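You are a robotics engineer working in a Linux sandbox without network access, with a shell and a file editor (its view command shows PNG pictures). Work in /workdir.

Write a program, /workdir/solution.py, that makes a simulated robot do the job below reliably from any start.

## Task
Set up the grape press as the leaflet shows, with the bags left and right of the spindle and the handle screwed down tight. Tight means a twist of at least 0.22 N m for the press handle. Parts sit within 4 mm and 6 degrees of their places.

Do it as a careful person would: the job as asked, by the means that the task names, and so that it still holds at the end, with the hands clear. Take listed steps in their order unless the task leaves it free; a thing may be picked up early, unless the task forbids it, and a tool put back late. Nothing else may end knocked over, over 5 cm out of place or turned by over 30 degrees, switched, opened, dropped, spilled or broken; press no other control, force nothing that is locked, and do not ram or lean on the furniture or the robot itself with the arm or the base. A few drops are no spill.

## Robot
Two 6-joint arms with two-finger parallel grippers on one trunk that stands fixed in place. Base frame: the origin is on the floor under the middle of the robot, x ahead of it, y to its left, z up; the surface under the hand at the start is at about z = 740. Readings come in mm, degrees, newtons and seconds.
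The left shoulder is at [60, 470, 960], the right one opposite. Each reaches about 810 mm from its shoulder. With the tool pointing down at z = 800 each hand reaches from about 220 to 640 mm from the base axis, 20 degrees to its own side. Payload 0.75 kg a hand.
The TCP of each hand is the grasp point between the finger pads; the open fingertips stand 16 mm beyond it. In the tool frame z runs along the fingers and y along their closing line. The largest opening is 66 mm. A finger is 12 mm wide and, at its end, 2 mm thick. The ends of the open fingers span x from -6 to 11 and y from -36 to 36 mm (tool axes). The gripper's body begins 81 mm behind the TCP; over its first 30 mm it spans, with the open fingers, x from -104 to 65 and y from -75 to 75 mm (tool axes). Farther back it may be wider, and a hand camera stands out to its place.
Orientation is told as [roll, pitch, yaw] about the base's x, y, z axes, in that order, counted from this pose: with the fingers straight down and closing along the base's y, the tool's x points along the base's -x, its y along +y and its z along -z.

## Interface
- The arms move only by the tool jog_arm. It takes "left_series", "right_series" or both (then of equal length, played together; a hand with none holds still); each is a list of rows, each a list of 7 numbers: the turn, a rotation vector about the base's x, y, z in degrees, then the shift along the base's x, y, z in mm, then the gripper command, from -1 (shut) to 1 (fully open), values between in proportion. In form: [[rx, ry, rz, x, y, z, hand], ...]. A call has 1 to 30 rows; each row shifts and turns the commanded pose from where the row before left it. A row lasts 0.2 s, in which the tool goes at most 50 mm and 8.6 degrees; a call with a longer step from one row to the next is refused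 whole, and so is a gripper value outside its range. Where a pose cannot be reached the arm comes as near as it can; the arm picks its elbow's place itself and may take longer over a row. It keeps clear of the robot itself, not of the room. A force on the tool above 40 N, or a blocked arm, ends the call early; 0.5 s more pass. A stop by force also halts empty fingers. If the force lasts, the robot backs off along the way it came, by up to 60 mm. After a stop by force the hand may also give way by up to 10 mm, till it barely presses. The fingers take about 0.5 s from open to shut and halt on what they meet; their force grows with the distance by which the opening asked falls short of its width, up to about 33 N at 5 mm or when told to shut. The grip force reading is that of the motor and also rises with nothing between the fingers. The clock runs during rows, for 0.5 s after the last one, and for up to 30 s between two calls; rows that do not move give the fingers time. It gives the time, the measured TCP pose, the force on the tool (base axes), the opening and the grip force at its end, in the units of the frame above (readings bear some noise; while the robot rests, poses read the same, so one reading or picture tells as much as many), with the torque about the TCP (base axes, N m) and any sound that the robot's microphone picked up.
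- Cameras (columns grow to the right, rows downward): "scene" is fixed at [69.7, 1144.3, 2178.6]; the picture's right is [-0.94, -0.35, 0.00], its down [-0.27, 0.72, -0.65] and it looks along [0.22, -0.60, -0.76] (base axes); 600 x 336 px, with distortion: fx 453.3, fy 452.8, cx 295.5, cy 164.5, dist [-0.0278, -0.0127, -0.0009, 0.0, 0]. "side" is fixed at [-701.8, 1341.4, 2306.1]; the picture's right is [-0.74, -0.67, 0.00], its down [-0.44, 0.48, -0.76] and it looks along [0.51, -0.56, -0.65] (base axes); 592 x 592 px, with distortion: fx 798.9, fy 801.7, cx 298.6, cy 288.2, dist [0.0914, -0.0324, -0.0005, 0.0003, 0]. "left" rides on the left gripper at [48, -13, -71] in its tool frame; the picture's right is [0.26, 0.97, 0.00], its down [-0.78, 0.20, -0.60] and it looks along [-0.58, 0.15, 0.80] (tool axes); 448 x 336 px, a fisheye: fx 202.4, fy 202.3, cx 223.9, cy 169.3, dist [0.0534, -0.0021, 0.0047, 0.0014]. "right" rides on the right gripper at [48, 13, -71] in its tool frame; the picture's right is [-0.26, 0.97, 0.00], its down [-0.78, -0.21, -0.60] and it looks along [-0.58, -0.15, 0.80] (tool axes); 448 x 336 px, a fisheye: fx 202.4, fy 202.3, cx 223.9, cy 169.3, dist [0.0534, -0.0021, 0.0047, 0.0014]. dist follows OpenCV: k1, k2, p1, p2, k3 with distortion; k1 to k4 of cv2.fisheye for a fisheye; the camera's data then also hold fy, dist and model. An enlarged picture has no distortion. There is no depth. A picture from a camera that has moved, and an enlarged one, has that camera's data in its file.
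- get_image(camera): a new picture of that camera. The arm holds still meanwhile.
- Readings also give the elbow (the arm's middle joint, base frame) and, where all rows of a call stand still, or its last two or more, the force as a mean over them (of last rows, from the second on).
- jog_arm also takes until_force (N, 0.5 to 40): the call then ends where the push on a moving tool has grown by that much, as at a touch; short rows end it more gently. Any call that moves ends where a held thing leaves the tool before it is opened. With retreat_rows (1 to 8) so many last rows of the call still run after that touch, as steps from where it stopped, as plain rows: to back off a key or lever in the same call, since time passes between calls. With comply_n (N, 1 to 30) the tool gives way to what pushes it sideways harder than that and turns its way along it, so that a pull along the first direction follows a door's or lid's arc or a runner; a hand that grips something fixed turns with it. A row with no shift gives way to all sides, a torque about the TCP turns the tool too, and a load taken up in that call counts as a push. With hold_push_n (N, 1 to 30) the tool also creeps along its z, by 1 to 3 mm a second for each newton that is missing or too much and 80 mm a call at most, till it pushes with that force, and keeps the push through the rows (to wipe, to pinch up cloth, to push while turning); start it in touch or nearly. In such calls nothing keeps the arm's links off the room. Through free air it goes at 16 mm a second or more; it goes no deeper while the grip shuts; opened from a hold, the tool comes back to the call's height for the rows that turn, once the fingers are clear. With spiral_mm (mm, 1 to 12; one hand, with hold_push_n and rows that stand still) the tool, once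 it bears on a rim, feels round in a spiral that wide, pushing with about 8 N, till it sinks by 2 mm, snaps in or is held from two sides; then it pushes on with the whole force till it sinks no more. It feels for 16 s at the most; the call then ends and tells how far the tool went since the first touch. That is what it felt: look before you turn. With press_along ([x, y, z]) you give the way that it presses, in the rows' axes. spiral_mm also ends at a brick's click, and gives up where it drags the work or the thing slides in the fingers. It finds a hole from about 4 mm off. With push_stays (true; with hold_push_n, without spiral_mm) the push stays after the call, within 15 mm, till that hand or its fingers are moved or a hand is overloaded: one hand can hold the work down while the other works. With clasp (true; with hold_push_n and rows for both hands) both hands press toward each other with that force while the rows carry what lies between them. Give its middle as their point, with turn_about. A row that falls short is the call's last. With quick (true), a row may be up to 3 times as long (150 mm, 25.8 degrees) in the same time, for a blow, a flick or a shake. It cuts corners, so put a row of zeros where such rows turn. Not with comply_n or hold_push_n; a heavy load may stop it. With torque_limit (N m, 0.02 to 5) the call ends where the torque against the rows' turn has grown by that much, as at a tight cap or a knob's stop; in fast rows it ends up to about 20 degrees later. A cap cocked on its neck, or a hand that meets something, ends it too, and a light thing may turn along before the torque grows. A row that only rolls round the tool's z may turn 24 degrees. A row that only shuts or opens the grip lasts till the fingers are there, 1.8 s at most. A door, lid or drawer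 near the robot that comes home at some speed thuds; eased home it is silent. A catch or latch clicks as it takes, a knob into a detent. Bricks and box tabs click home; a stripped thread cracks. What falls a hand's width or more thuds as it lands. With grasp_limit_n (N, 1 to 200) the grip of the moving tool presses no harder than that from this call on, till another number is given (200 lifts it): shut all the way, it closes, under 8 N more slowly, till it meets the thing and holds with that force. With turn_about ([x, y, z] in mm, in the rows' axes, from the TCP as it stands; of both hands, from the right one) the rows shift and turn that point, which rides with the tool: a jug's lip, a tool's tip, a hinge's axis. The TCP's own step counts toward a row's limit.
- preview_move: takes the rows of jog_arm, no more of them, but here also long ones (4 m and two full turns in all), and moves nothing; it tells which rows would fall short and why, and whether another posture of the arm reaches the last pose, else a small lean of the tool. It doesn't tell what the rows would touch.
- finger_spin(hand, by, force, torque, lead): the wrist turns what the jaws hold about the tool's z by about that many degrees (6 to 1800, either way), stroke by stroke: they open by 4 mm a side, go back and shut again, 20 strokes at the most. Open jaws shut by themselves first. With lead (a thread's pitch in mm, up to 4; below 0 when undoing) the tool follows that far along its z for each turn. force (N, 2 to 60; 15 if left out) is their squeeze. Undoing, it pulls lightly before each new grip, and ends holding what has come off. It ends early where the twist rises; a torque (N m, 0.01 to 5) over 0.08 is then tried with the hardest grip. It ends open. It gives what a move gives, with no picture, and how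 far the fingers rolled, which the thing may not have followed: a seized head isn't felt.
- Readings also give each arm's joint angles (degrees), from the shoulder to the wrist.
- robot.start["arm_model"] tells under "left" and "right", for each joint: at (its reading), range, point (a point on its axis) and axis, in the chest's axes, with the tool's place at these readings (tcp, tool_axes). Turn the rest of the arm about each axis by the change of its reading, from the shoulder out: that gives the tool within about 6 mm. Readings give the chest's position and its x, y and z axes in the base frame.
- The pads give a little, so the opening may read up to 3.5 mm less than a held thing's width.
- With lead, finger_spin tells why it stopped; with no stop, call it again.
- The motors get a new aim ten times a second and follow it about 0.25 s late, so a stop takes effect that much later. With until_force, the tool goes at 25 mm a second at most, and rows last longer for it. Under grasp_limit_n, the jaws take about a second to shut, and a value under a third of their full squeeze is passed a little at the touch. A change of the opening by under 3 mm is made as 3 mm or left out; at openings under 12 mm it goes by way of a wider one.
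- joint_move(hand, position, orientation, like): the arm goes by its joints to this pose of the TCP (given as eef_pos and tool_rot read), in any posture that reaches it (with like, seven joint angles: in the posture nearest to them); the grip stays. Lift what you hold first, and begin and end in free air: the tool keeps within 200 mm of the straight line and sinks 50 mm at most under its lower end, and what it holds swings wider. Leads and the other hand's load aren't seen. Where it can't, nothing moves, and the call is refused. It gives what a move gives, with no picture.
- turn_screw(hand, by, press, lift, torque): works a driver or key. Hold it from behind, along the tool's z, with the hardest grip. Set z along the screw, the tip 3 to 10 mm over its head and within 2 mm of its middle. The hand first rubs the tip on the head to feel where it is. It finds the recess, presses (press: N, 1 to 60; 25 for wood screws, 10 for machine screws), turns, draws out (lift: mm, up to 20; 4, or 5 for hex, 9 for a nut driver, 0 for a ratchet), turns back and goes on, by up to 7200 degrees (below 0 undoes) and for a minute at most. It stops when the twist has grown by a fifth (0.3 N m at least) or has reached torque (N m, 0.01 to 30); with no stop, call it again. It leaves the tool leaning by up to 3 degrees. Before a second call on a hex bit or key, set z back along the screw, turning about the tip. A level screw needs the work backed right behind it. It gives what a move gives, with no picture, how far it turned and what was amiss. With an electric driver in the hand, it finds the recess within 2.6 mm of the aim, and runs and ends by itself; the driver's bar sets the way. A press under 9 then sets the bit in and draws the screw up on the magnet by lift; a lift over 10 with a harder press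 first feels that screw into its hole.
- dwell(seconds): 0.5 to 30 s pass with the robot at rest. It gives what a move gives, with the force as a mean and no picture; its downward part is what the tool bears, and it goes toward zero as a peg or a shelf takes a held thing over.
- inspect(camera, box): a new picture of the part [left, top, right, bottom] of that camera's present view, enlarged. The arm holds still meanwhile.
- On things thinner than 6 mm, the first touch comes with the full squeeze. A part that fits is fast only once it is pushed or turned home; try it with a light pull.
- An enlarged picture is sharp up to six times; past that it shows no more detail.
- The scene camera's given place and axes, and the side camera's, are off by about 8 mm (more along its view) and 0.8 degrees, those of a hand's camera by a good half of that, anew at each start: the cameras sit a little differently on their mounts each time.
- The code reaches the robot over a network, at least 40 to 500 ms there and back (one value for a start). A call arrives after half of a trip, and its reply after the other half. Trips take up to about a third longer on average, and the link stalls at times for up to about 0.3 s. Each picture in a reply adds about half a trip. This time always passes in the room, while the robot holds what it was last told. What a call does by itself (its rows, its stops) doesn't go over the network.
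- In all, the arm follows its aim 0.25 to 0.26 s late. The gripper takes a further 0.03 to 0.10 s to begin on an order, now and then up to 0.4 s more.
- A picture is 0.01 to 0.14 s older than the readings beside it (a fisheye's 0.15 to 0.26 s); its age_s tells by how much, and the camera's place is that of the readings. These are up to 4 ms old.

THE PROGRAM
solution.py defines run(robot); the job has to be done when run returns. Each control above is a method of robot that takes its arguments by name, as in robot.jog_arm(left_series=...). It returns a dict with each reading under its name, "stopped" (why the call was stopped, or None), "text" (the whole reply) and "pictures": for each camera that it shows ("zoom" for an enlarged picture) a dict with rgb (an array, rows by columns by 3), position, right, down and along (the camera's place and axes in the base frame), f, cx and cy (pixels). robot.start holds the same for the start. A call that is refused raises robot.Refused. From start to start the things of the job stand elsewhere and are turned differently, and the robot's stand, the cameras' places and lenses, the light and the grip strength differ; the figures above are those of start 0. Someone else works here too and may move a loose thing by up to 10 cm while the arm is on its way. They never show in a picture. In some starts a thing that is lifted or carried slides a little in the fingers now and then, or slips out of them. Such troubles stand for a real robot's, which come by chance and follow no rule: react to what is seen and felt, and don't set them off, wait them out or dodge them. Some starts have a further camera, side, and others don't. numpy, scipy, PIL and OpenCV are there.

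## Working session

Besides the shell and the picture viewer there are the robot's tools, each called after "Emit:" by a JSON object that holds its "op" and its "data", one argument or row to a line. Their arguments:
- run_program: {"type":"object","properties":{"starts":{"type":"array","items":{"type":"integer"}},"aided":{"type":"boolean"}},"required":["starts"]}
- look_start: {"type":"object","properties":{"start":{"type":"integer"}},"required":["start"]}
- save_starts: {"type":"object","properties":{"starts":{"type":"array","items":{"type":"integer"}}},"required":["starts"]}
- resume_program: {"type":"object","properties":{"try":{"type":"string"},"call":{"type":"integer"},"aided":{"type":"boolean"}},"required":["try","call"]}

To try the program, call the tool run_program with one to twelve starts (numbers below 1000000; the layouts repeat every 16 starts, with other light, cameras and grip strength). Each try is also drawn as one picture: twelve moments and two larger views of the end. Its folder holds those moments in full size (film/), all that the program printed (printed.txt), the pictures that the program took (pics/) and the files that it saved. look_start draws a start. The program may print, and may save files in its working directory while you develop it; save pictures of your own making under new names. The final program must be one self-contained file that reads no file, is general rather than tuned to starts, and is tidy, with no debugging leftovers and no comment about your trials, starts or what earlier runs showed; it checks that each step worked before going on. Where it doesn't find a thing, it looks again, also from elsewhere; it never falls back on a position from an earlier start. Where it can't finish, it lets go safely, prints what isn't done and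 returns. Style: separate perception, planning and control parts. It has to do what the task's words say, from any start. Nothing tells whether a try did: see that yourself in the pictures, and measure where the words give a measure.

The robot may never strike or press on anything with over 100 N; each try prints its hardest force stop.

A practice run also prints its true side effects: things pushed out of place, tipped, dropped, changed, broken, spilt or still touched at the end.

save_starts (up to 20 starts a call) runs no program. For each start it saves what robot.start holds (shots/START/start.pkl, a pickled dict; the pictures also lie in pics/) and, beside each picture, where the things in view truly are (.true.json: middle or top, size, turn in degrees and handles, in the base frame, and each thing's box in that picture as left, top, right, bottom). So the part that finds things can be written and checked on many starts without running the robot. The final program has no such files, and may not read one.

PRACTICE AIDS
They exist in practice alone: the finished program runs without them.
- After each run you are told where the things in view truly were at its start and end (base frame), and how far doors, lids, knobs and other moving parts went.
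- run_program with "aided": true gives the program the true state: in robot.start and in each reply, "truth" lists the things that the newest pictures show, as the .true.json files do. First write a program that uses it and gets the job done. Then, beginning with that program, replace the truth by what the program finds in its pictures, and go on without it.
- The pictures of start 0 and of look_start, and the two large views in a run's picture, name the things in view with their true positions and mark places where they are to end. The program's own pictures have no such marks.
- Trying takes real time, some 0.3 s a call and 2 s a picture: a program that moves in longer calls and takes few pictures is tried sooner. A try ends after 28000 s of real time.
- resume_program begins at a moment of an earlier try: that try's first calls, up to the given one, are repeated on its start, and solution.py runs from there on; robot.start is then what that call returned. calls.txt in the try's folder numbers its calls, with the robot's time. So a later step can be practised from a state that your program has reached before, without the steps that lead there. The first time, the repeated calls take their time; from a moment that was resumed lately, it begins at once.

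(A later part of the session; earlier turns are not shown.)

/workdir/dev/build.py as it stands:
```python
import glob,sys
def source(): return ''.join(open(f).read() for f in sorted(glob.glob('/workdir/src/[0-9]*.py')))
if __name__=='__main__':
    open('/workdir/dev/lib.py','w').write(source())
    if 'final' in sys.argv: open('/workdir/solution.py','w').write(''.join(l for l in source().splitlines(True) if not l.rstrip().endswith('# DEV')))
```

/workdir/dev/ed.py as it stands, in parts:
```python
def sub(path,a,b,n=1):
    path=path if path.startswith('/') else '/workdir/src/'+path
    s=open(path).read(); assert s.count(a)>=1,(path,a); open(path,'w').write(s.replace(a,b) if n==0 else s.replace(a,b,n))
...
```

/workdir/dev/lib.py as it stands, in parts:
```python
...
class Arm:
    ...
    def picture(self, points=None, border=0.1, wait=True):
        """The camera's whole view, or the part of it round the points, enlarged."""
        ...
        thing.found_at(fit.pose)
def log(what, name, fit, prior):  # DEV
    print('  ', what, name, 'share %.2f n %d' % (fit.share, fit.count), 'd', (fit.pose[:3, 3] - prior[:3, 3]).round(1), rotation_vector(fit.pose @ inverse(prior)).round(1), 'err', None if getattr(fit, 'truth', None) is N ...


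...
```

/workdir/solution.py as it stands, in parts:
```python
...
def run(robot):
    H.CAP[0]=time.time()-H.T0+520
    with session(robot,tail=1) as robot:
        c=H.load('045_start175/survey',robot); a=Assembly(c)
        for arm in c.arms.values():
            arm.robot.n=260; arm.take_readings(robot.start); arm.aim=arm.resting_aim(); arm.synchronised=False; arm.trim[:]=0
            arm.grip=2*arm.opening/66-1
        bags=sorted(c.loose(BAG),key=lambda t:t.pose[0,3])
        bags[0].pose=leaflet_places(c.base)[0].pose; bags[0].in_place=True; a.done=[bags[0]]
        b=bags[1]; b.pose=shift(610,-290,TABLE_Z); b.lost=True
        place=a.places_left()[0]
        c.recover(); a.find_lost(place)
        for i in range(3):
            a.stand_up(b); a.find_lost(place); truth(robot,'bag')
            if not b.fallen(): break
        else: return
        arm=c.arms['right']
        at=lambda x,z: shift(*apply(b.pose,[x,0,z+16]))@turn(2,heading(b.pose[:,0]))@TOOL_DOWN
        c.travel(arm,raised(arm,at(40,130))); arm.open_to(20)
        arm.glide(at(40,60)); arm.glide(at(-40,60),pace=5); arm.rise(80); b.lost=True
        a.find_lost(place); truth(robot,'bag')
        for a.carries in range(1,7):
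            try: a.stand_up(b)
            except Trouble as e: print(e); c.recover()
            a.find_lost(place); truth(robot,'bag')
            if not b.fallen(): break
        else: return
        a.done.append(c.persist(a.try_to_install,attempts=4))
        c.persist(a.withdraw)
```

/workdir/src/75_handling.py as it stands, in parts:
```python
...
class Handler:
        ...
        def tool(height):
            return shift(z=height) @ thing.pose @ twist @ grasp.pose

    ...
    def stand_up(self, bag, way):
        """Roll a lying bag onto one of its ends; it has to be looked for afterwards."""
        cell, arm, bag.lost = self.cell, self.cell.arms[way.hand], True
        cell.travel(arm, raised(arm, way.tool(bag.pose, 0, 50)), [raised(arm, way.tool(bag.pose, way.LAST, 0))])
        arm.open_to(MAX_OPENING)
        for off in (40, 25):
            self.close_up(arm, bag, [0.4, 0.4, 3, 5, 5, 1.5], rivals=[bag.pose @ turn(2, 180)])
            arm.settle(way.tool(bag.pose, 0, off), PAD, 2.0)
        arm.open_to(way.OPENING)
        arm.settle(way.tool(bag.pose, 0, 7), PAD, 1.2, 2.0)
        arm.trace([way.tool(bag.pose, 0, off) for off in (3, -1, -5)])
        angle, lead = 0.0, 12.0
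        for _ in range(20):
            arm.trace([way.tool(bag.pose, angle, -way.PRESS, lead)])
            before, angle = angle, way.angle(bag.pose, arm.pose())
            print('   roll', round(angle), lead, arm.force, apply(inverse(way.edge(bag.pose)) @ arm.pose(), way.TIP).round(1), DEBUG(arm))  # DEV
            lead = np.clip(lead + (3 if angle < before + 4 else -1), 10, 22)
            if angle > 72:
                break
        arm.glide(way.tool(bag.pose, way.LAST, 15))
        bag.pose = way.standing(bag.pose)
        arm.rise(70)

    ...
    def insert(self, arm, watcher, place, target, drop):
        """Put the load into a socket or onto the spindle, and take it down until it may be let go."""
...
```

Emit:
{"op": "resume_program", "data": {
  "try": "045_start175",
  "call": 260,
  "aided": true
}}

```text
start 175: the program ran to its end; ended at 447 s after 29 calls; force stops 0; side effects: gp bag2 is still touched; picture: runs/056_start175/film.png
truly, at the start (base frame, mm): oak stave middle [488.0, 219.0, 803.0], turned -86.0 degrees; oak stave middle [491.0, 175.0, 803.0], turned -86.0 degrees; oak stave middle [494.0, 131.0, 803.0], turned -86.0 degrees; oak stave middle [497.0, 87.0, 803.0], turned -86.0 degrees; oak stave middle [568.0, 224.0, 803.0], turned -86.0 degrees; oak stave middle [571.0, 180.0, 803.0], turned -86.0 degrees; oak stave middle [574.0, 136.0, 803.0], turned -86.0 degrees; oak stave middle [577.0, 92.0, 803.0], turned -86.0 degrees; iron hoop middle [726.0, -470.0, 751.0], turned 20.0 degrees; grape bag middle [442.0, -331.0, 775.0], turned -130.0 degrees; grape bag middle [658.0, -293.0, 775.0], turned -139.0 degrees; pressing board middle [468.0, -482.0, 755.0], turned -132.0 degrees; spacer block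 middle [444.0, 318.0, 752.0], turned 116.0 degrees; spacer block middle [675.0, 371.0, 752.0], turned -12.0 degrees; thrust washer middle [744.0, 246.0, 744.0], turned 151.0 degrees; press handle middle [332.0, -139.0, 753.0], turned -123.0 degrees
truly, at the end (base frame, mm): oak stave middle [488.0, 219.0, 803.0], turned -86.0 degrees; oak stave middle [491.0, 175.0, 803.0], turned -86.0 degrees; oak stave middle [494.0, 131.0, 803.0], turned -86.0 degrees; oak stave middle [497.0, 87.0, 803.0], turned -86.0 degrees; oak stave middle [568.0, 224.0, 803.0], turned -86.0 degrees; oak stave middle [571.0, 180.0, 803.0], turned -86.0 degrees; oak stave middle [574.0, 136.0, 803.0], turned -86.0 degrees; oak stave middle [577.0, 92.0, 803.0], turned -86.0 degrees; iron hoop middle [726.0, -470.0, 751.0], turned 20.0 degrees; grape bag middle [560.0, -69.0, 815.0], turned 91.0 degrees; grape bag middle [576.0, -316.0, 766.0], turned 0.0 degrees; pressing board middle [468.0, -482.0, 755.0], turned -132.0 degrees; spacer block middle [444.0, 318.0, 752.0], turned 116.0 degrees; spacer block middle [675.0, 371.0, 752.0], turned -12.0 degrees; thrust washer middle [744.0, 246.0, 744.0], turned 151.0 degrees; press handle middle [332.0, -139.0, 753.0], turned -123.0 degrees
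wall 50 cpu 4 MB 131 {'dwell': (5, 6), 'jog_arm': (16, 35), 'joint_move': (2, 1), 'preview_move': (3, 1), 'get_image': (1, 1), 'inspect': (2, 2)}
```

```bash
cd /workdir; grep -v "rivals\|close bag" runs/056_start175/log.txt | cut -c1-150 | tail -n +5 | head -80
```

```text
   again bag share 0.87 n 228 d [  1.  -25.7  21.4] [-125.6    2.2  126.1] err None doubt [1.7 1.5 0.4 0.5 0.5 1. ]
righting call 274 right inset 10 tilt 8 roll 180 cost 0.3 back [ 576. -314.  763.] 178
Traceback (most recent call last):
  File "/workdir/dev/exp.py", line 10, in session
    try: yield H.Proxy(robot)
         ^^^^^^^^^^^^^^^^^^^^
  File "solution.py", line 16, in run
    a.stand_up(b); a.find_lost(place); truth(robot,'bag')
    ~~~~~~~~~~^^^
  File "/workdir/dev/lib.py", line 2352, in stand_up
    self.handler.stand_up(bag, way)
    ~~~~~~~~~~~~~~~~~~~~~^^^^^^^^^^
  File "/workdir/dev/lib.py", line 2019, in stand_up
    print('   roll', round(angle), lead, arm.force, apply(inverse(way.edge(bag.pose)) @ arm.pose(), way.TIP).round(1), DEBUG(arm))  # DEV
                                                                                                                       ^^^^^
NameError: name 'DEBUG' is not defined
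wall 50 cpu 4 MB 131 {'dwell': (5, 6), 'jog_arm': (16, 35), 'joint_move': (2, 1), 'preview_move': (3, 1), 'get_image': (1, 1), 'inspect': (2, 2)}
```

```bash
cd /workdir; grep -n "^def log(what" src/*.py; f=$(grep -l "^def log(what" src/*.py); sed -i 's/^def log(what/DEBUG = lambda arm: ""  # DEV\ndef log(what/' $f; python3 - <<'E'
s=open('solution.py').read()
s=s.replace("        for a.carries in range(1,7):","""        def debug(arm):
            arm.picture(wait=False); t=[t for t in robot.truth if 'bag' in t['name']][-1]; return t['centre'],t['tilt']
        lib.DEBUG=debug
        for a.carries in range(0,3):""")
open('solution.py','w').write(s)
E
python3 dev/build.py; grep -n DEBUG dev/lib.py solution.py | cut -c1-80
```

```text
src/75_handling.py:283:def log(what, name, fit, prior):  # DEV
dev/lib.py:2019:            print('   roll', round(angle), lead, arm.force, appl
dev/lib.py:2196:DEBUG = lambda arm: ""  # DEV
solution.py:26:        lib.DEBUG=debug
```

Emit:
{"op": "resume_program", "data": {
  "try": "045_start175",
  "call": 260,
  "aided": true
}}

```text
start 175: the program ran to its end; ended at 581 s after 153 calls; force stops 0; side effects: none; picture: runs/057_start175/film.png
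truly, at the start (base frame, mm): oak stave middle [488.0, 219.0, 803.0], turned -86.0 degrees; oak stave middle [491.0, 175.0, 803.0], turned -86.0 degrees; oak stave middle [494.0, 131.0, 803.0], turned -86.0 degrees; oak stave middle [497.0, 87.0, 803.0], turned -86.0 degrees; oak stave middle [568.0, 224.0, 803.0], turned -86.0 degrees; oak stave middle [571.0, 180.0, 803.0], turned -86.0 degrees; oak stave middle [574.0, 136.0, 803.0], turned -86.0 degrees; oak stave middle [577.0, 92.0, 803.0], turned -86.0 degrees; iron hoop middle [726.0, -470.0, 751.0], turned 20.0 degrees; grape bag middle [442.0, -331.0, 775.0], turned -130.0 degrees; grape bag middle [658.0, -293.0, 775.0], turned -139.0 degrees; pressing board middle [468.0, -482.0, 755.0], turned -132.0 degrees; spacer block middle [444.0, 318.0, 752.0], turned 116.0 degrees; spacer block middle [675.0, 371.0, 752.0], turned -12.0 degrees; thrust washer middle [744.0, 246.0, 744.0], turned 151.0 degrees; press handle middle [332.0, -139.0, 753.0], turned -123.0 degrees
truly, at the end (base frame, mm): oak stave middle [488.0, 219.0, 803.0], turned -86.0 degrees; oak stave middle [491.0, 175.0, 803.0], turned -86.0 degrees; oak stave middle [494.0, 131.0, 803.0], turned -86.0 degrees; oak stave middle [497.0, 87.0, 803.0], turned -86.0 degrees; oak stave middle [568.0, 224.0, 803.0], turned -86.0 degrees; oak stave middle [571.0, 180.0, 803.0], turned -86.0 degrees; oak stave middle [574.0, 136.0, 803.0], turned -86.0 degrees; oak stave middle [577.0, 92.0, 803.0], turned -86.0 degrees; iron hoop middle [726.0, -470.0, 751.0], turned 20.0 degrees; grape bag middle [560.0, -69.0, 815.0], turned 91.0 degrees; grape bag middle [489.0, -307.0, 763.0], turned 4.0 degrees; pressing board middle [468.0, -482.0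, 755.0], turned -132.0 degrees; spacer block middle [444.0, 318.0, 752.0], turned 116.0 degrees; spacer block middle [675.0, 371.0, 752.0], turned -12.0 degrees; thrust washer middle [744.0, 246.0, 744.0], turned 151.0 degrees; press handle middle [332.0, -139.0, 753.0], turned -123.0 degrees
wall 258 cpu 11 MB 154 {'dwell': (16, 19), 'jog_arm': (86, 173), 'joint_move': (2, 2), 'preview_move': (12, 7), 'get_image': (29, 39), 'inspect': (8, 9)}
```

```bash
cd /workdir; grep -v "rivals\|close bag" runs/057_start175/log.txt | cut -c1-130 | tail -n +5 | head -90
```

```text
   again bag share 0.88 n 229 d [  1.  -25.6  21.5] [-125.6    2.2  126. ] err None doubt [1.6 1.5 0.4 0.5 0.5 1. ]
righting call 274 right inset 10 tilt 8 roll 180 cost 0.3 back [ 576. -314.  763.] 178
   roll 8 12.0 [8.6, 2.6, 6.2] [-4.3  0.7 51. ] 
   roll 10 11.0 [6.8, 1.3, 14.3] [-1.8  0.6 50.5] 
   roll 17 14.0 [3.8, 0.3, 17.0] [ 4.   0.6 49.4] 
   roll 18 13.0 [6.5, 1.1, 17.0] [ 5.   0.7 49.2] 
   roll 20 16.0 [7.8, 2.2, 16.7] [ 6.7  0.6 49.2] 
   roll 26 19.0 [6.0, 1.3, 18.1] [11.9  0.7 48.8] 
   roll 29 18.0 [4.3, 1.1, 22.3] [14.3  0.9 48.1] 
   roll 40 21.0 [-3.5, -1.8, 25.0] [23.2  0.2 45.2] 
   roll 69 20.0 [1.7, 1.6, 5.1] [35.6 -0.2 23.8] 
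   roll 93 19.0 [0.9, 0.0, 8.3] [40.7  0.9  6.6] 
   again bag share 0.84 n 223 d [22.5  4.7 -0. ] [-0.  -0.  -2.5] err None doubt [0.  0.  0.3 0.2 0.4 0. ]
   TRUTH [('grape bag', [560.0, -69.0, 815.0], 91.0, 0), ('grape bag', [547.0, -312.0, 775.0], -1.0, 180)]
   again bag share 0.68 n 224 d [-88.8   1.1  21.2] [-127.6    2.5 -126.5] err None doubt [2.  1.  0.5 0.3 1.  1.1]
   TRUTH [('grape bag', [560.0, -69.0, 815.0], 91.0, 0), ('grape bag', [491.0, -311.0, 763.0], 179.0, 90)]
righting call 313 right inset 10 tilt 8 roll 180 cost 0.4 flat [ 489. -310.  763.] 179
   roll 12 12.0 [7.4, 2.7, 1.9] [-0.2 -0.2 44.3] ([486.0, -311.0, 767.0], 77)
   roll 18 11.0 [8.8, 2.9, 3.2] [ 4.1 -0.1 43.4] ([483.0, -311.0, 769.0], 72)
   roll 19 10.0 [7.8, 1.0, 12.9] [ 4.6  0.1 42.7] ([483.0, -311.0, 769.0], 72)
   roll 21 13.0 [3.8, -0.6, 14.6] [ 6.7  0.1 42.6] ([481.0, -311.0, 770.0], 69)
   roll 32 16.0 [3.1, 0.1, 17.8] [14.3  0.3 41.3] ([476.0, -311.0, 774.0], 59)
   roll 46 15.0 [-6.5, -3.1, 21.3] [24.3  0.1 37. ] ([466.0, -311.0, 778.0], 43)
   roll 68 14.0 [2.2, 0.5, 4.1] [32.6  0.1 22.7] ([489.0, -308.0, 763.0], 90)
   roll 88 13.0 [2.2, 0.5, 3.5] [38.7  0.3 10. ] ([489.0, -308.0, 763.0], 90)
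   again bag share 0.81 n 183 d [89.7  0.8 22.3] [ 126.     2.7 -124. ] err None doubt [1.9 0.9 0.8 0.5 1.1 1.4]
   TRUTH [('grape bag', [560.0, -69.0, 815.0], 91.0, 0), ('grape bag', [489.0, -308.0, 763.0], 4.0, 90)]
righting call 347 right inset 7 tilt 0 roll 180 cost 0.7 flat [ 484. -310.  764.] -176
   roll 15 12.0 [8.2, 3.3, 0.4] [ 4.3 -0.2 41.5] ([489.0, -308.0, 763.0], 89)
   roll 28 11.0 [7.6, 2.9, 0.1] [13.3 -0.  37.4] ([483.0, -308.0, 768.0], 75)
   roll 43 10.0 [8.9, 3.2, -3.4] [21.4  0.  31. ] ([489.0, -308.0, 763.0], 90)
   roll 60 10.0 [9.2, 4.0, -4.9] [29.8  0.4 24. ] ([489.0, -308.0, 763.0], 90)
   roll 75 10.0 [2.6, 1.2, 2.9] [34.4 -0.7 15.2] ([489.0, -308.0, 763.0], 90)
   again bag share 0.74 n 183 d [91.7  3.3 21.6] [-126.9   -8.9  126.8] err None doubt [1.9 0.9 0.6 0.5 1.1 1.3]
   TRUTH [('grape bag', [560.0, -69.0, 815.0], 91.0, 0), ('grape bag', [489.0, -308.0, 763.0], -176.0, 90)]
righting call 375 right inset 13 tilt 8 roll 180 cost 0.5 flat [ 484. -310.  764.] -176
   roll 10 12.0 [8.2, 2.3, 4.1] [-5.3  0.3 46.5] ([485.0, -308.0, 767.0], 79)
   roll 16 11.0 [8.6, 2.4, 4.0] [ 0.3  0.  45.7] ([481.0, -308.0, 769.0], 72)
   roll 16 10.0 [5.4, 1.4, 16.5] [-0.   0.1 45.3] ([481.0, -308.0, 769.0], 72)
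   roll 18 13.0 [10.1, 1.3, 13.6] [ 1.7  0.1 45.4] ([480.0, -308.0, 769.0], 70)
   roll 24 16.0 [7.5, 1.1, 16.1] [ 5.9  0.  45.6] ([478.0, -309.0, 772.0], 65)
   roll 26 15.0 [6.6, 0.0, 17.7] [ 8.  -0.  45.1] ([476.0, -309.0, 773.0], 62)
   roll 34 18.0 [2.1, -1.2, 22.9] [14.5 -0.  44.1] ([471.0, -309.0, 776.0], 54)
   roll 46 17.0 [-7.7, -3.4, 29.1] [23.  -0.  40.6] ([463.0, -309.0, 779.0], 41)
   roll 72 16.0 [2.1, 1.7, 4.0] [33.8 -0.7 23.3] ([489.0, -307.0, 763.0], 90)
   roll 96 15.0 [3.0, 1.6, 3.3] [41.7 -0.5  7.5] ([489.0, -307.0, 763.0], 90)
   again bag share 0.82 n 187 d [90.8  2.8 22.7] [-128.4   -8.4  125. ] err None doubt [1.9 1.  0.7 0.5 1.1 1.4]
   TRUTH [('grape bag', [560.0, -69.0, 815.0], 91.0, 0), ('grape bag', [489.0, -307.0, 763.0], 4.0, 90)]
wall 258 cpu 11 MB 154 {'dwell': (16, 19), 'jog_arm': (86, 173), 'joint_move': (2, 2), 'preview_move': (12, 7), 'get_image': (29, 
```

```bash
cd /workdir; cat > /tmp/e6.py <<'E'
import sys; sys.path.insert(0,'/workdir/dev')
from ed import *
sub('75_handling.py','DEBUG = lambda arm: ""  # DEV\n','')
sub('75_handling.py',', DEBUG(arm))  # DEV',')  # DEV')
sub('75_handling.py','way.tool(bag.pose, angle, -way.PRESS, lead)','way.tool(bag.pose, min(angle, 60), -way.PRESS, lead)')
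sub('75_handling.py','''        """Roll a lying bag onto one of its ends; it has to be looked for afterwards."""''','''        """Roll a lying bag onto an end, each step aimed from where the tips have got to. It has to be looked for afterwards."""''')
E
python3 /tmp/e6.py; python3 dev/build.py final; python3 /tmp/unused.py; python3 -c "import ast;ast.parse(open('solution.py').read())"; wc solution.py; grep -n "DEV\|DEBUG\|CHECKPOINT\|open(" solution.py; head -30 solution.py; grep -n "def stand_up" -A24 solution.py | head -60; cp solution.py dev/final_058.py
```

```text
once ['run']
attrs never read set()
2436 lines; long: []
['                print(f"Trouble: {reason}.")', '                print(f"The {place.kind.name} sits {distance:.1f} mm and {angle:.1f} degrees from its place.")', '        print(f"The handle is tight: it took a twist of {twist:.2f} N m.")', '        print("The press is set up.")', '        print(f"Not done: {reason}. Still to do: {\', \'.join(left + [\'tightening the handle\'])}.")', '        print(f"The arms are not put away: {reason}.")']
blank runs [] 'son:\n        print(f"The arms are not put away: {reason}.")\n'
  2436  14812 125338 solution.py
"""Sets up the grape press: bags, staves, hoop, board, spacers, washer, handle.

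Units are millimetres and degrees, poses are 4x4 matrices in the robot's base frame.
The file has five parts: models, perception, planning, control and the task itself.
"""
import functools
import itertools

import cv2
import numpy as np
from scipy.spatial import ConvexHull
from scipy.spatial.transform import Rotation


# ======================================================================================
# Geometry
# ======================================================================================

UP = np.array([0.0, 0.0, 1.0])


def turn(axis, angle):
    """Rotation (or a stack of them) about coordinate axis 0, 1 or 2, as a pose."""
    angle = np.radians(angle)
    i, j = (axis + 1) % 3, (axis + 2) % 3
    pose = np.tile(np.eye(4), np.shape(angle) + (1, 1))
    pose[..., i, i] = pose[..., j, j] = np.cos(angle)
    pose[..., j, i] = np.sin(angle)
    pose[..., i, j] = -np.sin(angle)
    return pose
1984:    def stand_up(self, bag, way):
1985-        """Roll a lying bag onto an end, each step aimed from where the tips have got to. It has to be looked for afterwards."""
1986-        cell, arm, bag.lost = self.cell, self.cell.arms[way.hand], True
1987-        cell.travel(arm, raised(arm, way.tool(bag.pose, 0, 50)), [raised(arm, way.tool(bag.pose, way.LAST, 0))])
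1988-        arm.open_to(MAX_OPENING)
1989-        for off in (40, 25):
1990-            self.close_up(arm, bag, [0.4, 0.4, 3, 5, 5, 1.5], rivals=[bag.pose @ turn(2, 180)])
1991-            arm.settle(way.tool(bag.pose, 0, off), PAD, 2.0)
1992-        arm.open_to(way.OPENING)
1993-        arm.settle(way.tool(bag.pose, 0, 7), PAD, 1.2, 2.0)
1994-        arm.trace([way.tool(bag.pose, 0, off) for off in (3, -1, -5)])
1995-        angle, lead = 0.0, 12.0
1996-        for _ in range(20):
1997-            arm.trace([way.tool(bag.pose, min(angle, 60), -way.PRESS, lead)])
1998-            before, angle = angle, way.angle(bag.pose, arm.pose())
1999-            lead = np.clip(lead + (3 if angle < before + 4 else -1), 10, 22)
2000-            if angle > 72:
2001-                break
2002-        arm.glide(way.tool(bag.pose, way.LAST, 15))
2003-        bag.pose = way.standing(bag.pose)
2004-        arm.rise(70)
2005-
2006-    def post_watcher(self, arm, poses):
2007-        """Put the other hand's camera where it sees how the load, at the last of these poses, swivels in the fingers."""
2008-        cell, watcher, kind = self.cell, self.cell.arms[OTHER[arm.hand]], arm.load.kind
--
2312:    def stand_up(self, bag):
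2313-        self.option, way = None, plan_righting(self.cell.models, self.cell.things, bag, self.carries)
2314-        if way is None:
2315-            raise GiveUp("no hand can stand the toppled bag up")
2316-        self.handler.stand_up(bag, way)
2317-
2318-    def carry(self, place):
2319-        """Bring a part to the place, or to a rest on the way there."""
2320-        cell = self.cell
2321-        self.carries += 1
2322-        if self.carries > MOST_CARRIES:
2323-            raise GiveUp(f"the {place.kind.name} does not come to sit well")
2324-        toppled = [bag for bag in cell.loose(place.kind) if bag.kind is BAG and bag.fallen()]
2325-        candidates = [thing for thing in cell.loose(place.kind) if thing not in toppled]
2326-        carry = plan_carry(cell.models, cell.things, candidates, place, self.rests)
2327-        if carry is None:
2328-            return self.stand_up(toppled[0]) if toppled else self.tow(place.kind)
2329-        self.option = carry.pick
2330-        self.handler.pick(carry.thing, carry.pick)
2331-        self.option = carry.drop_off
2332-        self.handler.set_down(cell.arms[carry.pick.hand], carry.place, carry.drop_off)
2333-
2334-    def carry_on(self, arm, place):
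2335-        """Set down what a hand still holds after trouble: in the place, or on a rest to take it anew."""
2336-        cell = self.cell
```

Emit:
{"op": "run_program", "data": {
  "starts": [176,177,178,179,180,181,182,183,184,185,186,187],
  "aided": false
}}

```text
start 176: the program ran to its end; ended at 2198 s after 1271 calls; force stops 0; side effects: none; picture: runs/058_start176/film.png
truly, at the start (base frame, mm): oak stave middle [365.0, 394.0, 803.0], turned -98.0 degrees; oak stave middle [359.0, 350.0, 803.0], turned -98.0 degrees; oak stave middle [353.0, 307.0, 803.0], turned -98.0 degrees; oak stave middle [346.0, 263.0, 803.0], turned -98.0 degrees; oak stave middle [444.0, 383.0, 803.0], turned -98.0 degrees; oak stave middle [438.0, 339.0, 803.0], turned -98.0 degrees; oak stave middle [432.0, 295.0, 803.0], turned -98.0 degrees; oak stave middle [426.0, 252.0, 803.0], turned -98.0 degrees; iron hoop middle [693.0, -330.0, 751.0], turned 89.0 degrees; grape bag middle [441.0, -168.0, 775.0], turned -67.0 degrees; grape bag middle [603.0, -175.0, 775.0], turned 83.0 degrees; pressing board middle [421.0, -392.0, 755.0], turned -180.0 degrees; spacer block middle [649.0, 244.0, 752.0], turned 40.0 degrees; spacer block middle [545.0, 233.0, 752.0], turned -142.0 degrees; thrust washer middle [612.0, 401.0, 744.0], turned -2.0 degrees; press handle middle [329.0, -53.0, 753.0], turned -107.0 degrees
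truly, at the end (base frame, mm): oak stave middle [577.0, 50.0, 837.0], turned 0.0 degrees; oak stave middle [444.0, 50.0, 837.0], turned 0.0 degrees; oak stave middle [510.0, 117.0, 837.0], turned 90.0 degrees; oak stave middle [511.0, -17.0, 837.0], turned 90.0 degrees; oak stave middle [463.0, 97.0, 837.0], turned 135.0 degrees; oak stave middle [463.0, 3.0, 837.0], turned -135.0 degrees; oak stave middle [557.0, 97.0, 837.0], turned -135.0 degrees; oak stave middle [557.0, 3.0, 837.0], turned -45.0 degrees; iron hoop middle [510.0, 51.0, 886.0], turned 135.0 degrees; grape bag middle [510.0, 81.0, 815.0], turned 90.0 degrees; grape bag middle [510.0, 21.0, 815.0], turned -90.0 degrees; pressing board middle [510.0, 49.0, 865.0], turned 133.0 degrees; spacer block middle [511.0, 50.0, 916.0], turned -9.0 degrees; spacer block middle [509.0, 51.0, 892.0], turned -116.0 degrees; thrust washer middle [509.0, 50.0, 932.0], turned 9.0 degrees; press handle middle [510.0, 50.0, 950.0], turned -72.0 degrees
The bag sits 0.7 mm and 0.4 degrees from its place.
The bag sits 1.8 mm and 0.2 degrees from its place.
The stave sits 0.9 mm and 0.4 degrees from its place.
The stave sits 0.6 mm and 0.1 degrees from its place.
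The stave sits 0.6 mm and 0.1 degrees from its place.
The stave sits 0.9 mm and 0.2 degrees from its place.
The stave sits 0.7 mm and 0.3 degrees from its place.
The stave sits 0.5 mm and 0.2 degrees from its place.
The stave sits 0.6 mm and 0.2 degrees from its place.
The stave sits 0.4 mm and 0.2 degrees from its place.
The hoop sits 1.4 mm and 0.4 degrees from its place.
The board sits 0.8 mm and 0.1 degrees from its place.
The spacer sits 1.2 mm and 0.1 degrees from its place.
The spacer sits 1.4 mm and 0.1 degrees from its place.
The washer sits 0.9 mm and 0.1 degrees from its place.
The handle sits 1.1 mm and 0.3 degrees from its place.
The handle is tight: it took a twist of 0.42 N m.
The press is set up.

start 177: the program ran to its end; ended at 1738 s after 1312 calls; force stops 0; side effects: none; picture: runs/058_start177/film.png
truly, at the start (base frame, mm): oak stave middle [392.0, 286.0, 803.0], turned -92.0 degrees; oak stave middle [390.0, 242.0, 803.0], turned -92.0 degrees; oak stave middle [389.0, 198.0, 803.0], turned -92.0 degrees; oak stave middle [387.0, 154.0, 803.0], turned -92.0 degrees; oak stave middle [471.0, 283.0, 803.0], turned -92.0 degrees; oak stave middle [470.0, 239.0, 803.0], turned -92.0 degrees; oak stave middle [469.0, 195.0, 803.0], turned -92.0 degrees; oak stave middle [467.0, 151.0, 803.0], turned -92.0 degrees; iron hoop middle [725.0, -402.0, 751.0], turned 172.0 degrees; grape bag middle [354.0, -190.0, 775.0], turned -178.0 degrees; grape bag middle [598.0, -249.0, 775.0], turned 102.0 degrees; pressing board middle [514.0, -387.0, 755.0], turned 119.0 degrees; spacer block middle [637.0, 177.0, 752.0], turned 138.0 degrees; spacer block middle [600.0, 324.0, 752.0], turned -142.0 degrees; thrust washer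 middle [403.0, 398.0, 744.0], turned 90.0 degrees; press handle middle [368.0, 7.0, 753.0], turned -105.0 degrees
truly, at the end (base frame, mm): oak stave middle [493.0, -49.0, 837.0], turned 180.0 degrees; oak stave middle [560.0, 17.0, 837.0], turned 90.0 degrees; oak stave middle [607.0, -3.0, 837.0], turned -135.0 degrees; oak stave middle [627.0, -50.0, 837.0], turned 180.0 degrees; oak stave middle [513.0, -2.0, 837.0], turned 135.0 degrees; oak stave middle [513.0, -97.0, 837.0], turned -135.0 degrees; oak stave middle [559.0, -117.0, 837.0], turned 90.0 degrees; oak stave middle [607.0, -98.0, 837.0], turned 135.0 degrees; iron hoop middle [559.0, -51.0, 886.0], turned -135.0 degrees; grape bag middle [560.0, -19.0, 815.0], turned 89.0 degrees; grape bag middle [561.0, -80.0, 815.0], turned -90.0 degrees; pressing board middle [560.0, -51.0, 865.0], turned 72.0 degrees; spacer block middle [559.0, -49.0, 916.0], turned 105.0 degrees; spacer block middle [559.0, -51.0, 892.0], turned -126.0 degrees; thrust washer middle [560.0, -49.0, 932.0], turned 146.0 degrees; press handle middle [560.0, -50.0, 950.0], turned 168.0 degrees
The bag sits 0.4 mm and 0.2 degrees from its place.
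The bag sits 0.8 mm and 0.7 degrees from its place.
The stave sits 0.5 mm and 0.1 degrees from its place.
The stave sits 0.7 mm and 0.0 degrees from its place.
The stave sits 0.4 mm and 0.2 degrees from its place.
The stave sits 0.8 mm and 0.1 degrees from its place.
The stave sits 0.6 mm and 0.2 degrees from its place.
The stave sits 0.4 mm and 0.1 degrees from its place.
The stave sits 0.3 mm and 0.4 degrees from its place.
The stave sits 0.4 mm and 0.1 degrees from its place.
The hoop sits 1.0 mm and 0.4 degrees from its place.
The board sits 1.0 mm and 0.2 degrees from its place.
The spacer sits 0.9 mm and 0.1 degrees from its place.
The spacer sits 0.7 mm and 0.1 degrees from its place.
The washer sits 0.3 mm and 0.1 degrees from its place.
The handle sits 0.7 mm and 0.5 degrees from its place.
The handle is tight: it took a twist of 0.61 N m.
The press is set up.

start 178: the program ran to its end; ended at 1939 s after 1451 calls; force stops 0; side effects: none; picture: runs/058_start178/film.png
truly, at the start (base frame, mm): oak stave middle [365.0, 275.0, 803.0], turned -98.0 degrees; oak stave middle [359.0, 232.0, 803.0], turned -98.0 degrees; oak stave middle [353.0, 188.0, 803.0], turned -98.0 degrees; oak stave middle [348.0, 144.0, 803.0], turned -98.0 degrees; oak stave middle [445.0, 264.0, 803.0], turned -98.0 degrees; oak stave middle [439.0, 221.0, 803.0], turned -98.0 degrees; oak stave middle [433.0, 177.0, 803.0], turned -98.0 degrees; oak stave middle [427.0, 134.0, 803.0], turned -98.0 degrees; iron hoop middle [657.0, -430.0, 751.0], turned 70.0 degrees; grape bag middle [418.0, -217.0, 775.0], turned 78.0 degrees; grape bag middle [612.0, -249.0, 775.0], turned -57.0 degrees; pressing board middle [424.0, -408.0, 755.0], turned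 94.0 degrees; spacer block middle [574.0, 308.0, 752.0], turned -57.0 degrees; spacer block middle [614.0, 202.0, 752.0], turned -167.0 degrees; thrust washer middle [689.0, 348.0, 744.0], turned -7.0 degrees; press handle middle [318.0, -135.0, 753.0], turned -93.0 degrees
truly, at the end (base frame, mm): oak stave middle [510.0, 16.0, 838.0], turned 90.0 degrees; oak stave middle [577.0, -50.0, 837.0], turned 0.0 degrees; oak stave middle [557.0, -97.0, 837.0], turned -45.0 degrees; oak stave middle [558.0, -2.0, 837.0], turned -135.0 degrees; oak stave middle [463.0, -3.0, 838.0], turned -45.0 degrees; oak stave middle [445.0, -49.0, 838.0], turned 0.0 degrees; oak stave middle [463.0, -97.0, 837.0], turned -135.0 degrees; oak stave middle [510.0, -117.0, 837.0], turned -90.0 degrees; iron hoop middle [511.0, -51.0, 886.0], turned 90.0 degrees; grape bag middle [510.0, -19.0, 815.0], turned 89.0 degrees; grape bag middle [511.0, -81.0, 815.0], turned -91.0 degrees; pressing board middle [509.0, -51.0, 865.0], turned 45.0 degrees; spacer block middle [510.0, -49.0, 892.0], turned -162.0 degrees; spacer block middle [509.0, -49.0, 916.0], turned -154.0 degrees; thrust washer middle [510.0, -49.0, 932.0], turned -15.0 degrees; press handle middle [510.0, -50.0, 950.0], turned 168.0 degrees
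The bag sits 0.4 mm and 0.4 degrees from its place.
The bag sits 0.5 mm and 0.2 degrees from its place.
The stave sits 0.7 mm and 0.2 degrees from its place.
Trouble: the stave has slid in the fingers.
The stave sits 0.7 mm and 0.2 degrees from its place.
The stave sits 1.0 mm and 0.3 degrees from its place.
The stave sits 0.5 mm and 0.1 degrees from its place.
The stave sits 0.5 mm and 0.2 degrees from its place.
The stave sits 0.6 mm and 0.2 degrees from its place.
The stave sits 0.5 mm and 0.2 degrees from its place.
The stave sits 1.3 mm and 0.2 degrees from its place.
The hoop sits 2.7 mm and 0.5 degrees from its place.
The board sits 0.6 mm and 0.0 degrees from its place.
The spacer sits 1.5 mm and 0.2 degrees from its place.
The spacer sits 0.8 mm and 0.1 degrees from its place.
Trouble: the left arm stopped in row 5 (left hand): the held thing left the tool; the commanded pose is now the measured one.
The washer sits 1.4 mm and 0.1 degrees from its place.
Trouble: the handle is not where it was.
The handle sits 0.9 mm and 0.5 degrees from its place.
The handle is tight: it took a twist of 0.58 N m.
The press is set up.

start 179: the program ran to its end; ended at 1954 s after 1261 calls; force stops 0; side effects: none; picture: runs/058_start179/film.png
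truly, at the start (base frame, mm): oak stave middle [449.0, 324.0, 803.0], turned -110.0 degrees; oak stave middle [434.0, 283.0, 803.0], turned -110.0 degrees; oak stave middle [419.0, 242.0, 803.0], turned -110.0 degrees; oak stave middle [404.0, 200.0, 803.0], turned -110.0 degrees; oak stave middle [524.0, 297.0, 803.0], turned -110.0 degrees; oak stave middle [509.0, 256.0, 803.0], turned -110.0 degrees; oak stave middle [495.0, 215.0, 803.0], turned -110.0 degrees; oak stave middle [480.0, 173.0, 803.0], turned -110.0 degrees; iron hoop middle [613.0, -365.0, 751.0], turned 67.0 degrees; grape bag middle [407.0, -260.0, 775.0], turned 139.0 degrees; grape bag middle [617.0, -200.0, 775.0], turned -102.0 degrees; pressing board middle [419.0, -460.0, 755.0], turned 103.0 degrees; spacer block middle [636.0, 239.0, 752.0], turned -120.0 degrees; spacer block middle [426.0, 465.0, 752.0], turned -48.0 degrees; thrust washer middle [645.0, 379.0, 744.0], turned 27.0 degrees; press handle middle [375.0, -54.0, 753.0], turned 84.0 degrees
truly, at the end (base frame, mm): oak stave middle [624.0, -4.0, 837.0], turned -2.0 degrees; oak stave middle [602.0, -50.0, 837.0], turned -47.0 degrees; oak stave middle [560.0, 65.0, 837.0], turned 88.0 degrees; oak stave middle [555.0, -68.0, 837.0], turned -92.0 degrees; oak stave middle [491.0, 1.0, 837.0], turned 178.0 degrees; oak stave middle [512.0, 47.0, 837.0], turned 133.0 degrees; oak stave middle [507.0, -47.0, 837.0], turned -137.0 degrees; oak stave middle [606.0, 44.0, 837.0], turned -137.0 degrees; iron hoop middle [556.0, -1.0, 886.0], turned 133.0 degrees; grape bag middle [559.0, 27.0, 815.0], turned 88.0 degrees; grape bag middle [557.0, -31.0, 815.0], turned -93.0 degrees; pressing board middle [557.0, -2.0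, 865.0], turned 40.0 degrees; spacer block middle [558.0, -1.0, 916.0], turned -174.0 degrees; spacer block middle [556.0, -1.0, 892.0], turned -177.0 degrees; thrust washer middle [557.0, -1.0, 932.0], turned 22.0 degrees; press handle middle [557.0, -1.0, 950.0], turned 2.0 degrees
The bag sits 2.4 mm and 0.0 degrees from its place.
The bag sits 2.1 mm and 0.5 degrees from its place.
The stave sits 0.6 mm and 0.1 degrees from its place.
The stave sits 0.7 mm and 0.2 degrees from its place.
The stave sits 0.7 mm and 0.1 degrees from its place.
The stave sits 1.2 mm and 0.3 degrees from its place.
The stave sits 0.2 mm and 0.2 degrees from its place.
The stave sits 0.7 mm and 0.3 degrees from its place.
The stave sits 0.4 mm and 0.1 degrees from its place.
The stave sits 1.2 mm and 0.5 degrees from its place.
The hoop sits 2.7 mm and 0.4 degrees from its place.
The board sits 0.9 mm and 0.1 degrees from its place.
The spacer sits 1.0 mm and 0.1 degrees from its place.
The spacer sits 1.5 mm and 0.1 degrees from its place.
The washer sits 0.5 mm and 0.0 degrees from its place.
The handle sits 0.9 mm and 0.2 degrees from its place.
The handle is tight: it took a twist of 0.48 N m.
The press is set up.

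start 180: the program ran to its end; ended at 2060 s after 1380 calls; force stops 1, the hardest at 40 N; side effects: none; picture: runs/058_start180/film.png
truly, at the start (base frame, mm): oak stave middle [431.0, 292.0, 803.0], turned -105.0 degrees; oak stave middle [419.0, 249.0, 803.0], turned -105.0 degrees; oak stave middle [408.0, 207.0, 803.0], turned -105.0 degrees; oak stave middle [396.0, 164.0, 803.0], turned -105.0 degrees; oak stave middle [508.0, 271.0, 803.0], turned -105.0 degrees; oak stave middle [496.0, 229.0, 803.0], turned -105.0 degrees; oak stave middle [485.0, 186.0, 803.0], turned -105.0 degrees; oak stave middle [474.0, 144.0, 803.0], turned -105.0 degrees; iron hoop middle [596.0, -409.0, 751.0], turned 67.0 degrees; grape bag middle [417.0, -245.0, 775.0], turned -115.0 degrees; grape bag middle [578.0, -196.0, 775.0], turned -91.0 degrees; pressing board middle [393.0, -379.0, 755.0], turned 92.0 degrees; spacer block middle [610.0, 167.0, 752.0], turned 66.0 degrees; spacer block middle [384.0, 383.0, 752.0], turned -34.0 degrees; thrust washer middle [661.0, 400.0, 744.0], turned 94.0 degrees; press handle middle [364.0, 4.0, 753.0], turned -79.0 degrees
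truly, at the end (base frame, mm): oak stave middle [493.0, -50.0, 837.0], turned 180.0 degrees; oak stave middle [513.0, -98.0, 837.0], turned -135.0 degrees; oak stave middle [607.0, -3.0, 837.0], turned -135.0 degrees; oak stave middle [627.0, -50.0, 837.0], turned 179.0 degrees; oak stave middle [513.0, -3.0, 837.0], turned 135.0 degrees; oak stave middle [560.0, 17.0, 837.0], turned -90.0 degrees; oak stave middle [560.0, -115.0, 838.0], turned -90.0 degrees; oak stave middle [607.0, -97.0, 837.0], turned -45.0 degrees; iron hoop middle [560.0, -51.0, 886.0], turned 135.0 degrees; grape bag middle [561.0, -18.0, 815.0], turned 89.0 degrees; grape bag middle [560.0, -82.0, 815.0], turned -92.0 degrees; pressing board middle [559.0, -50.0, 865.0], turned 15.0 degrees; spacer block middle [561.0, -49.0, 916.0], turned 97.0 degrees; spacer block middle [561.0, -49.0, 892.0], turned 25.0 degrees; thrust washer middle [559.0, -50.0, 932.0], turned 0.0 degrees; press handle middle [560.0, -50.0, 950.0], turned -164.0 degrees
The bag sits 0.5 mm and 0.5 degrees from its place.
The bag sits 1.8 mm and 1.2 degrees from its place.
The stave sits 1.0 mm and 0.4 degrees from its place.
The stave sits 0.6 mm and 0.2 degrees from its place.
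The stave sits 0.7 mm and 0.2 degrees from its place.
The stave sits 0.4 mm and 0.2 degrees from its place.
The stave sits 0.7 mm and 0.3 degrees from its place.
The stave sits 0.7 mm and 0.2 degrees from its place.
The stave sits 0.7 mm and 0.4 degrees from its place.
The stave sits 0.8 mm and 0.2 degrees from its place.
The hoop sits 2.1 mm and 0.2 degrees from its place.
The board sits 1.1 mm and 0.0 degrees from its place.
The spacer sits 1.6 mm and 0.2 degrees from its place.
Trouble: the left arm stopped in row 3 (left hand): the force on the tool passed its limit at 40 N (the readings are from after the stop); the commanded pose is now the measured one.
The spacer sits 1.3 mm and 0.2 degrees from its place.
The washer sits 1.0 mm and 0.2 degrees from its place.
The handle sits 0.7 mm and 0.3 degrees from its place.
The handle is tight: it took a twist of 0.58 N m.
The press is set up.

start 181: the program ran to its end; ended at 1987 s after 1356 calls; force stops 0; side effects: none; picture: runs/058_start181/film.png
truly, at the start (base frame, mm): oak stave middle [417.0, 341.0, 803.0], turned -95.0 degrees; oak stave middle [413.0, 297.0, 803.0], turned -95.0 degrees; oak stave middle [409.0, 253.0, 803.0], turned -95.0 degrees; oak stave middle [405.0, 209.0, 803.0], turned -95.0 degrees; oak stave middle [497.0, 333.0, 803.0], turned -95.0 degrees; oak stave middle [493.0, 289.0, 803.0], turned -95.0 degrees; oak stave middle [489.0, 245.0, 803.0], turned -95.0 degrees; oak stave middle [484.0, 202.0, 803.0], turned -95.0 degrees; iron hoop middle [734.0, -372.0, 751.0], turned -30.0 degrees; grape bag middle [432.0, -218.0, 775.0], turned 79.0 degrees; grape bag middle [570.0, -260.0, 775.0], turned 10.0 degrees; pressing board middle [502.0,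 -418.0, 755.0], turned -5.0 degrees; spacer block middle [652.0, 380.0, 752.0], turned -79.0 degrees; spacer block middle [618.0, 287.0, 752.0], turned 58.0 degrees; thrust washer middle [608.0, 105.0, 744.0], turned 112.0 degrees; press handle middle [359.0, -48.0, 753.0], turned -90.0 degrees
truly, at the end (base frame, mm): oak stave middle [560.0, 17.0, 837.0], turned 90.0 degrees; oak stave middle [513.0, -2.0, 837.0], turned 135.0 degrees; oak stave middle [607.0, -3.0, 837.0], turned -135.0 degrees; oak stave middle [627.0, -50.0, 837.0], turned -180.0 degrees; oak stave middle [493.0, -49.0, 837.0], turned 0.0 degrees; oak stave middle [513.0, -97.0, 837.0], turned -135.0 degrees; oak stave middle [560.0, -117.0, 837.0], turned 90.0 degrees; oak stave middle [607.0, -97.0, 837.0], turned -45.0 degrees; iron hoop middle [559.0, -49.0, 886.0], turned 0.0 degrees; grape bag middle [562.0, -20.0, 815.0], turned 89.0 degrees; grape bag middle [560.0, -81.0, 815.0], turned -90.0 degrees; pressing board middle [560.0, -51.0, 865.0], turned -34.0 degrees; spacer block middle [559.0, -50.0, 892.0], turned -82.0 degrees; spacer block middle [559.0, -49.0, 916.0], turned 70.0 degrees; thrust washer middle [560.0, -50.0, 932.0], turned 125.0 degrees; press handle middle [560.0, -50.0, 950.0], turned -148.0 degrees
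The bag sits 1.6 mm and 0.3 degrees from its place.
The bag sits 0.6 mm and 0.0 degrees from its place.
The stave sits 0.3 mm and 0.1 degrees from its place.
The stave sits 0.8 mm and 0.2 degrees from its place.
The stave sits 0.6 mm and 0.1 degrees from its place.
The stave sits 0.5 mm and 0.1 degrees from its place.
Trouble: the left hand is held up by something.
The stave sits 0.5 mm and 0.2 degrees from its place.
The stave sits 0.6 mm and 0.3 degrees from its place.
The stave sits 0.6 mm and 0.2 degrees from its place.
The stave sits 0.4 mm and 0.2 degrees from its place.
The hoop sits 1.3 mm and 0.6 degrees from its place.
The board sits 0.7 mm and 0.1 degrees from its place.
The spacer sits 0.9 mm and 0.1 degrees from its place.
The spacer sits 1.2 mm and 0.1 degrees from its place.
The washer sits 0.6 mm and 0.1 degrees from its place.
The handle sits 0.7 mm and 0.2 degrees from its place.
The handle is tight: it took a twist of 0.65 N m.
The press is set up.

start 182: the program ran to its end; ended at 2364 s after 1451 calls; force stops 0; side effects: none; picture: runs/058_start182/film.png
truly, at the start (base frame, mm): oak stave middle [399.0, 322.0, 803.0], turned -74.0 degrees; oak stave middle [411.0, 280.0, 803.0], turned -74.0 degrees; oak stave middle [423.0, 238.0, 803.0], turned -74.0 degrees; oak stave middle [436.0, 195.0, 803.0], turned -74.0 degrees; oak stave middle [476.0, 344.0, 803.0], turned -74.0 degrees; oak stave middle [488.0, 302.0, 803.0], turned -74.0 degrees; oak stave middle [500.0, 260.0, 803.0], turned -74.0 degrees; oak stave middle [512.0, 217.0, 803.0], turned -74.0 degrees; iron hoop middle [696.0, -322.0, 751.0], turned -169.0 degrees; grape bag middle [526.0, -248.0, 775.0], turned -157.0 degrees; grape bag middle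 [637.0, -156.0, 775.0], turned 91.0 degrees; pressing board middle [482.0, -430.0, 755.0], turned -108.0 degrees; spacer block middle [541.0, 442.0, 752.0], turned -177.0 degrees; spacer block middle [759.0, 335.0, 752.0], turned -153.0 degrees; thrust washer middle [657.0, 191.0, 744.0], turned -31.0 degrees; press handle middle [382.0, -64.0, 753.0], turned -100.0 degrees
truly, at the end (base frame, mm): oak stave middle [513.0, 47.0, 837.0], turned 135.0 degrees; oak stave middle [513.0, -48.0, 837.0], turned 45.0 degrees; oak stave middle [560.0, 67.0, 837.0], turned 90.0 degrees; oak stave middle [608.0, 48.0, 837.0], turned -135.0 degrees; oak stave middle [627.0, 0.0, 837.0], turned 0.0 degrees; oak stave middle [493.0, 0.0, 837.0], turned 179.0 degrees; oak stave middle [560.0, -67.0, 837.0], turned 90.0 degrees; oak stave middle [607.0, -47.0, 837.0], turned 135.0 degrees; iron hoop middle [561.0, 0.0, 886.0], turned -136.0 degrees; grape bag middle [561.0, 30.0, 815.0], turned 90.0 degrees; grape bag middle [560.0, -30.0, 815.0], turned -91.0 degrees; pressing board middle [560.0, -1.0, 865.0], turned -154.0 degrees; spacer block middle [560.0, 1.0, 892.0], turned -136.0 degrees; spacer block middle [561.0, 0.0, 916.0], turned 163.0 degrees; thrust washer middle [560.0, 0.0, 932.0], turned -79.0 degrees; press handle middle [560.0, 0.0, 950.0], turned -173.0 degrees
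Trouble: the bag is not where it was.
The bag sits 1.4 mm and 0.2 degrees from its place.
The bag sits 1.1 mm and 1.5 degrees from its place.
Trouble: the stave is not where it was.
The stave sits 0.2 mm and 0.1 degrees from its place.
The stave sits 0.5 mm and 0.1 degrees from its place.
The stave sits 0.7 mm and 0.0 degrees from its place.
The stave sits 0.8 mm and 0.2 degrees from its place.
The stave sits 0.9 mm and 0.1 degrees from its place.
The stave sits 0.6 mm and 0.2 degrees from its place.
The stave sits 0.7 mm and 0.1 degrees from its place.
The stave sits 1.1 mm and 0.0 degrees from its place.
The hoop sits 0.8 mm and 0.8 degrees from its place.
The board sits 0.3 mm and 0.0 degrees from its place.
The spacer sits 0.9 mm and 0.0 degrees from its place.
The spacer sits 1.1 mm and 0.1 degrees from its place.
The washer sits 0.6 mm and 0.1 degrees from its place.
The handle sits 0.6 mm and 0.4 degrees from its place.
The handle is tight: it took a twist of 0.42 N m.
The press is set up.

start 183: the program ran to its end; ended at 2171 s after 1473 calls; force stops 0; side effects: none; picture: runs/058_start183/film.png
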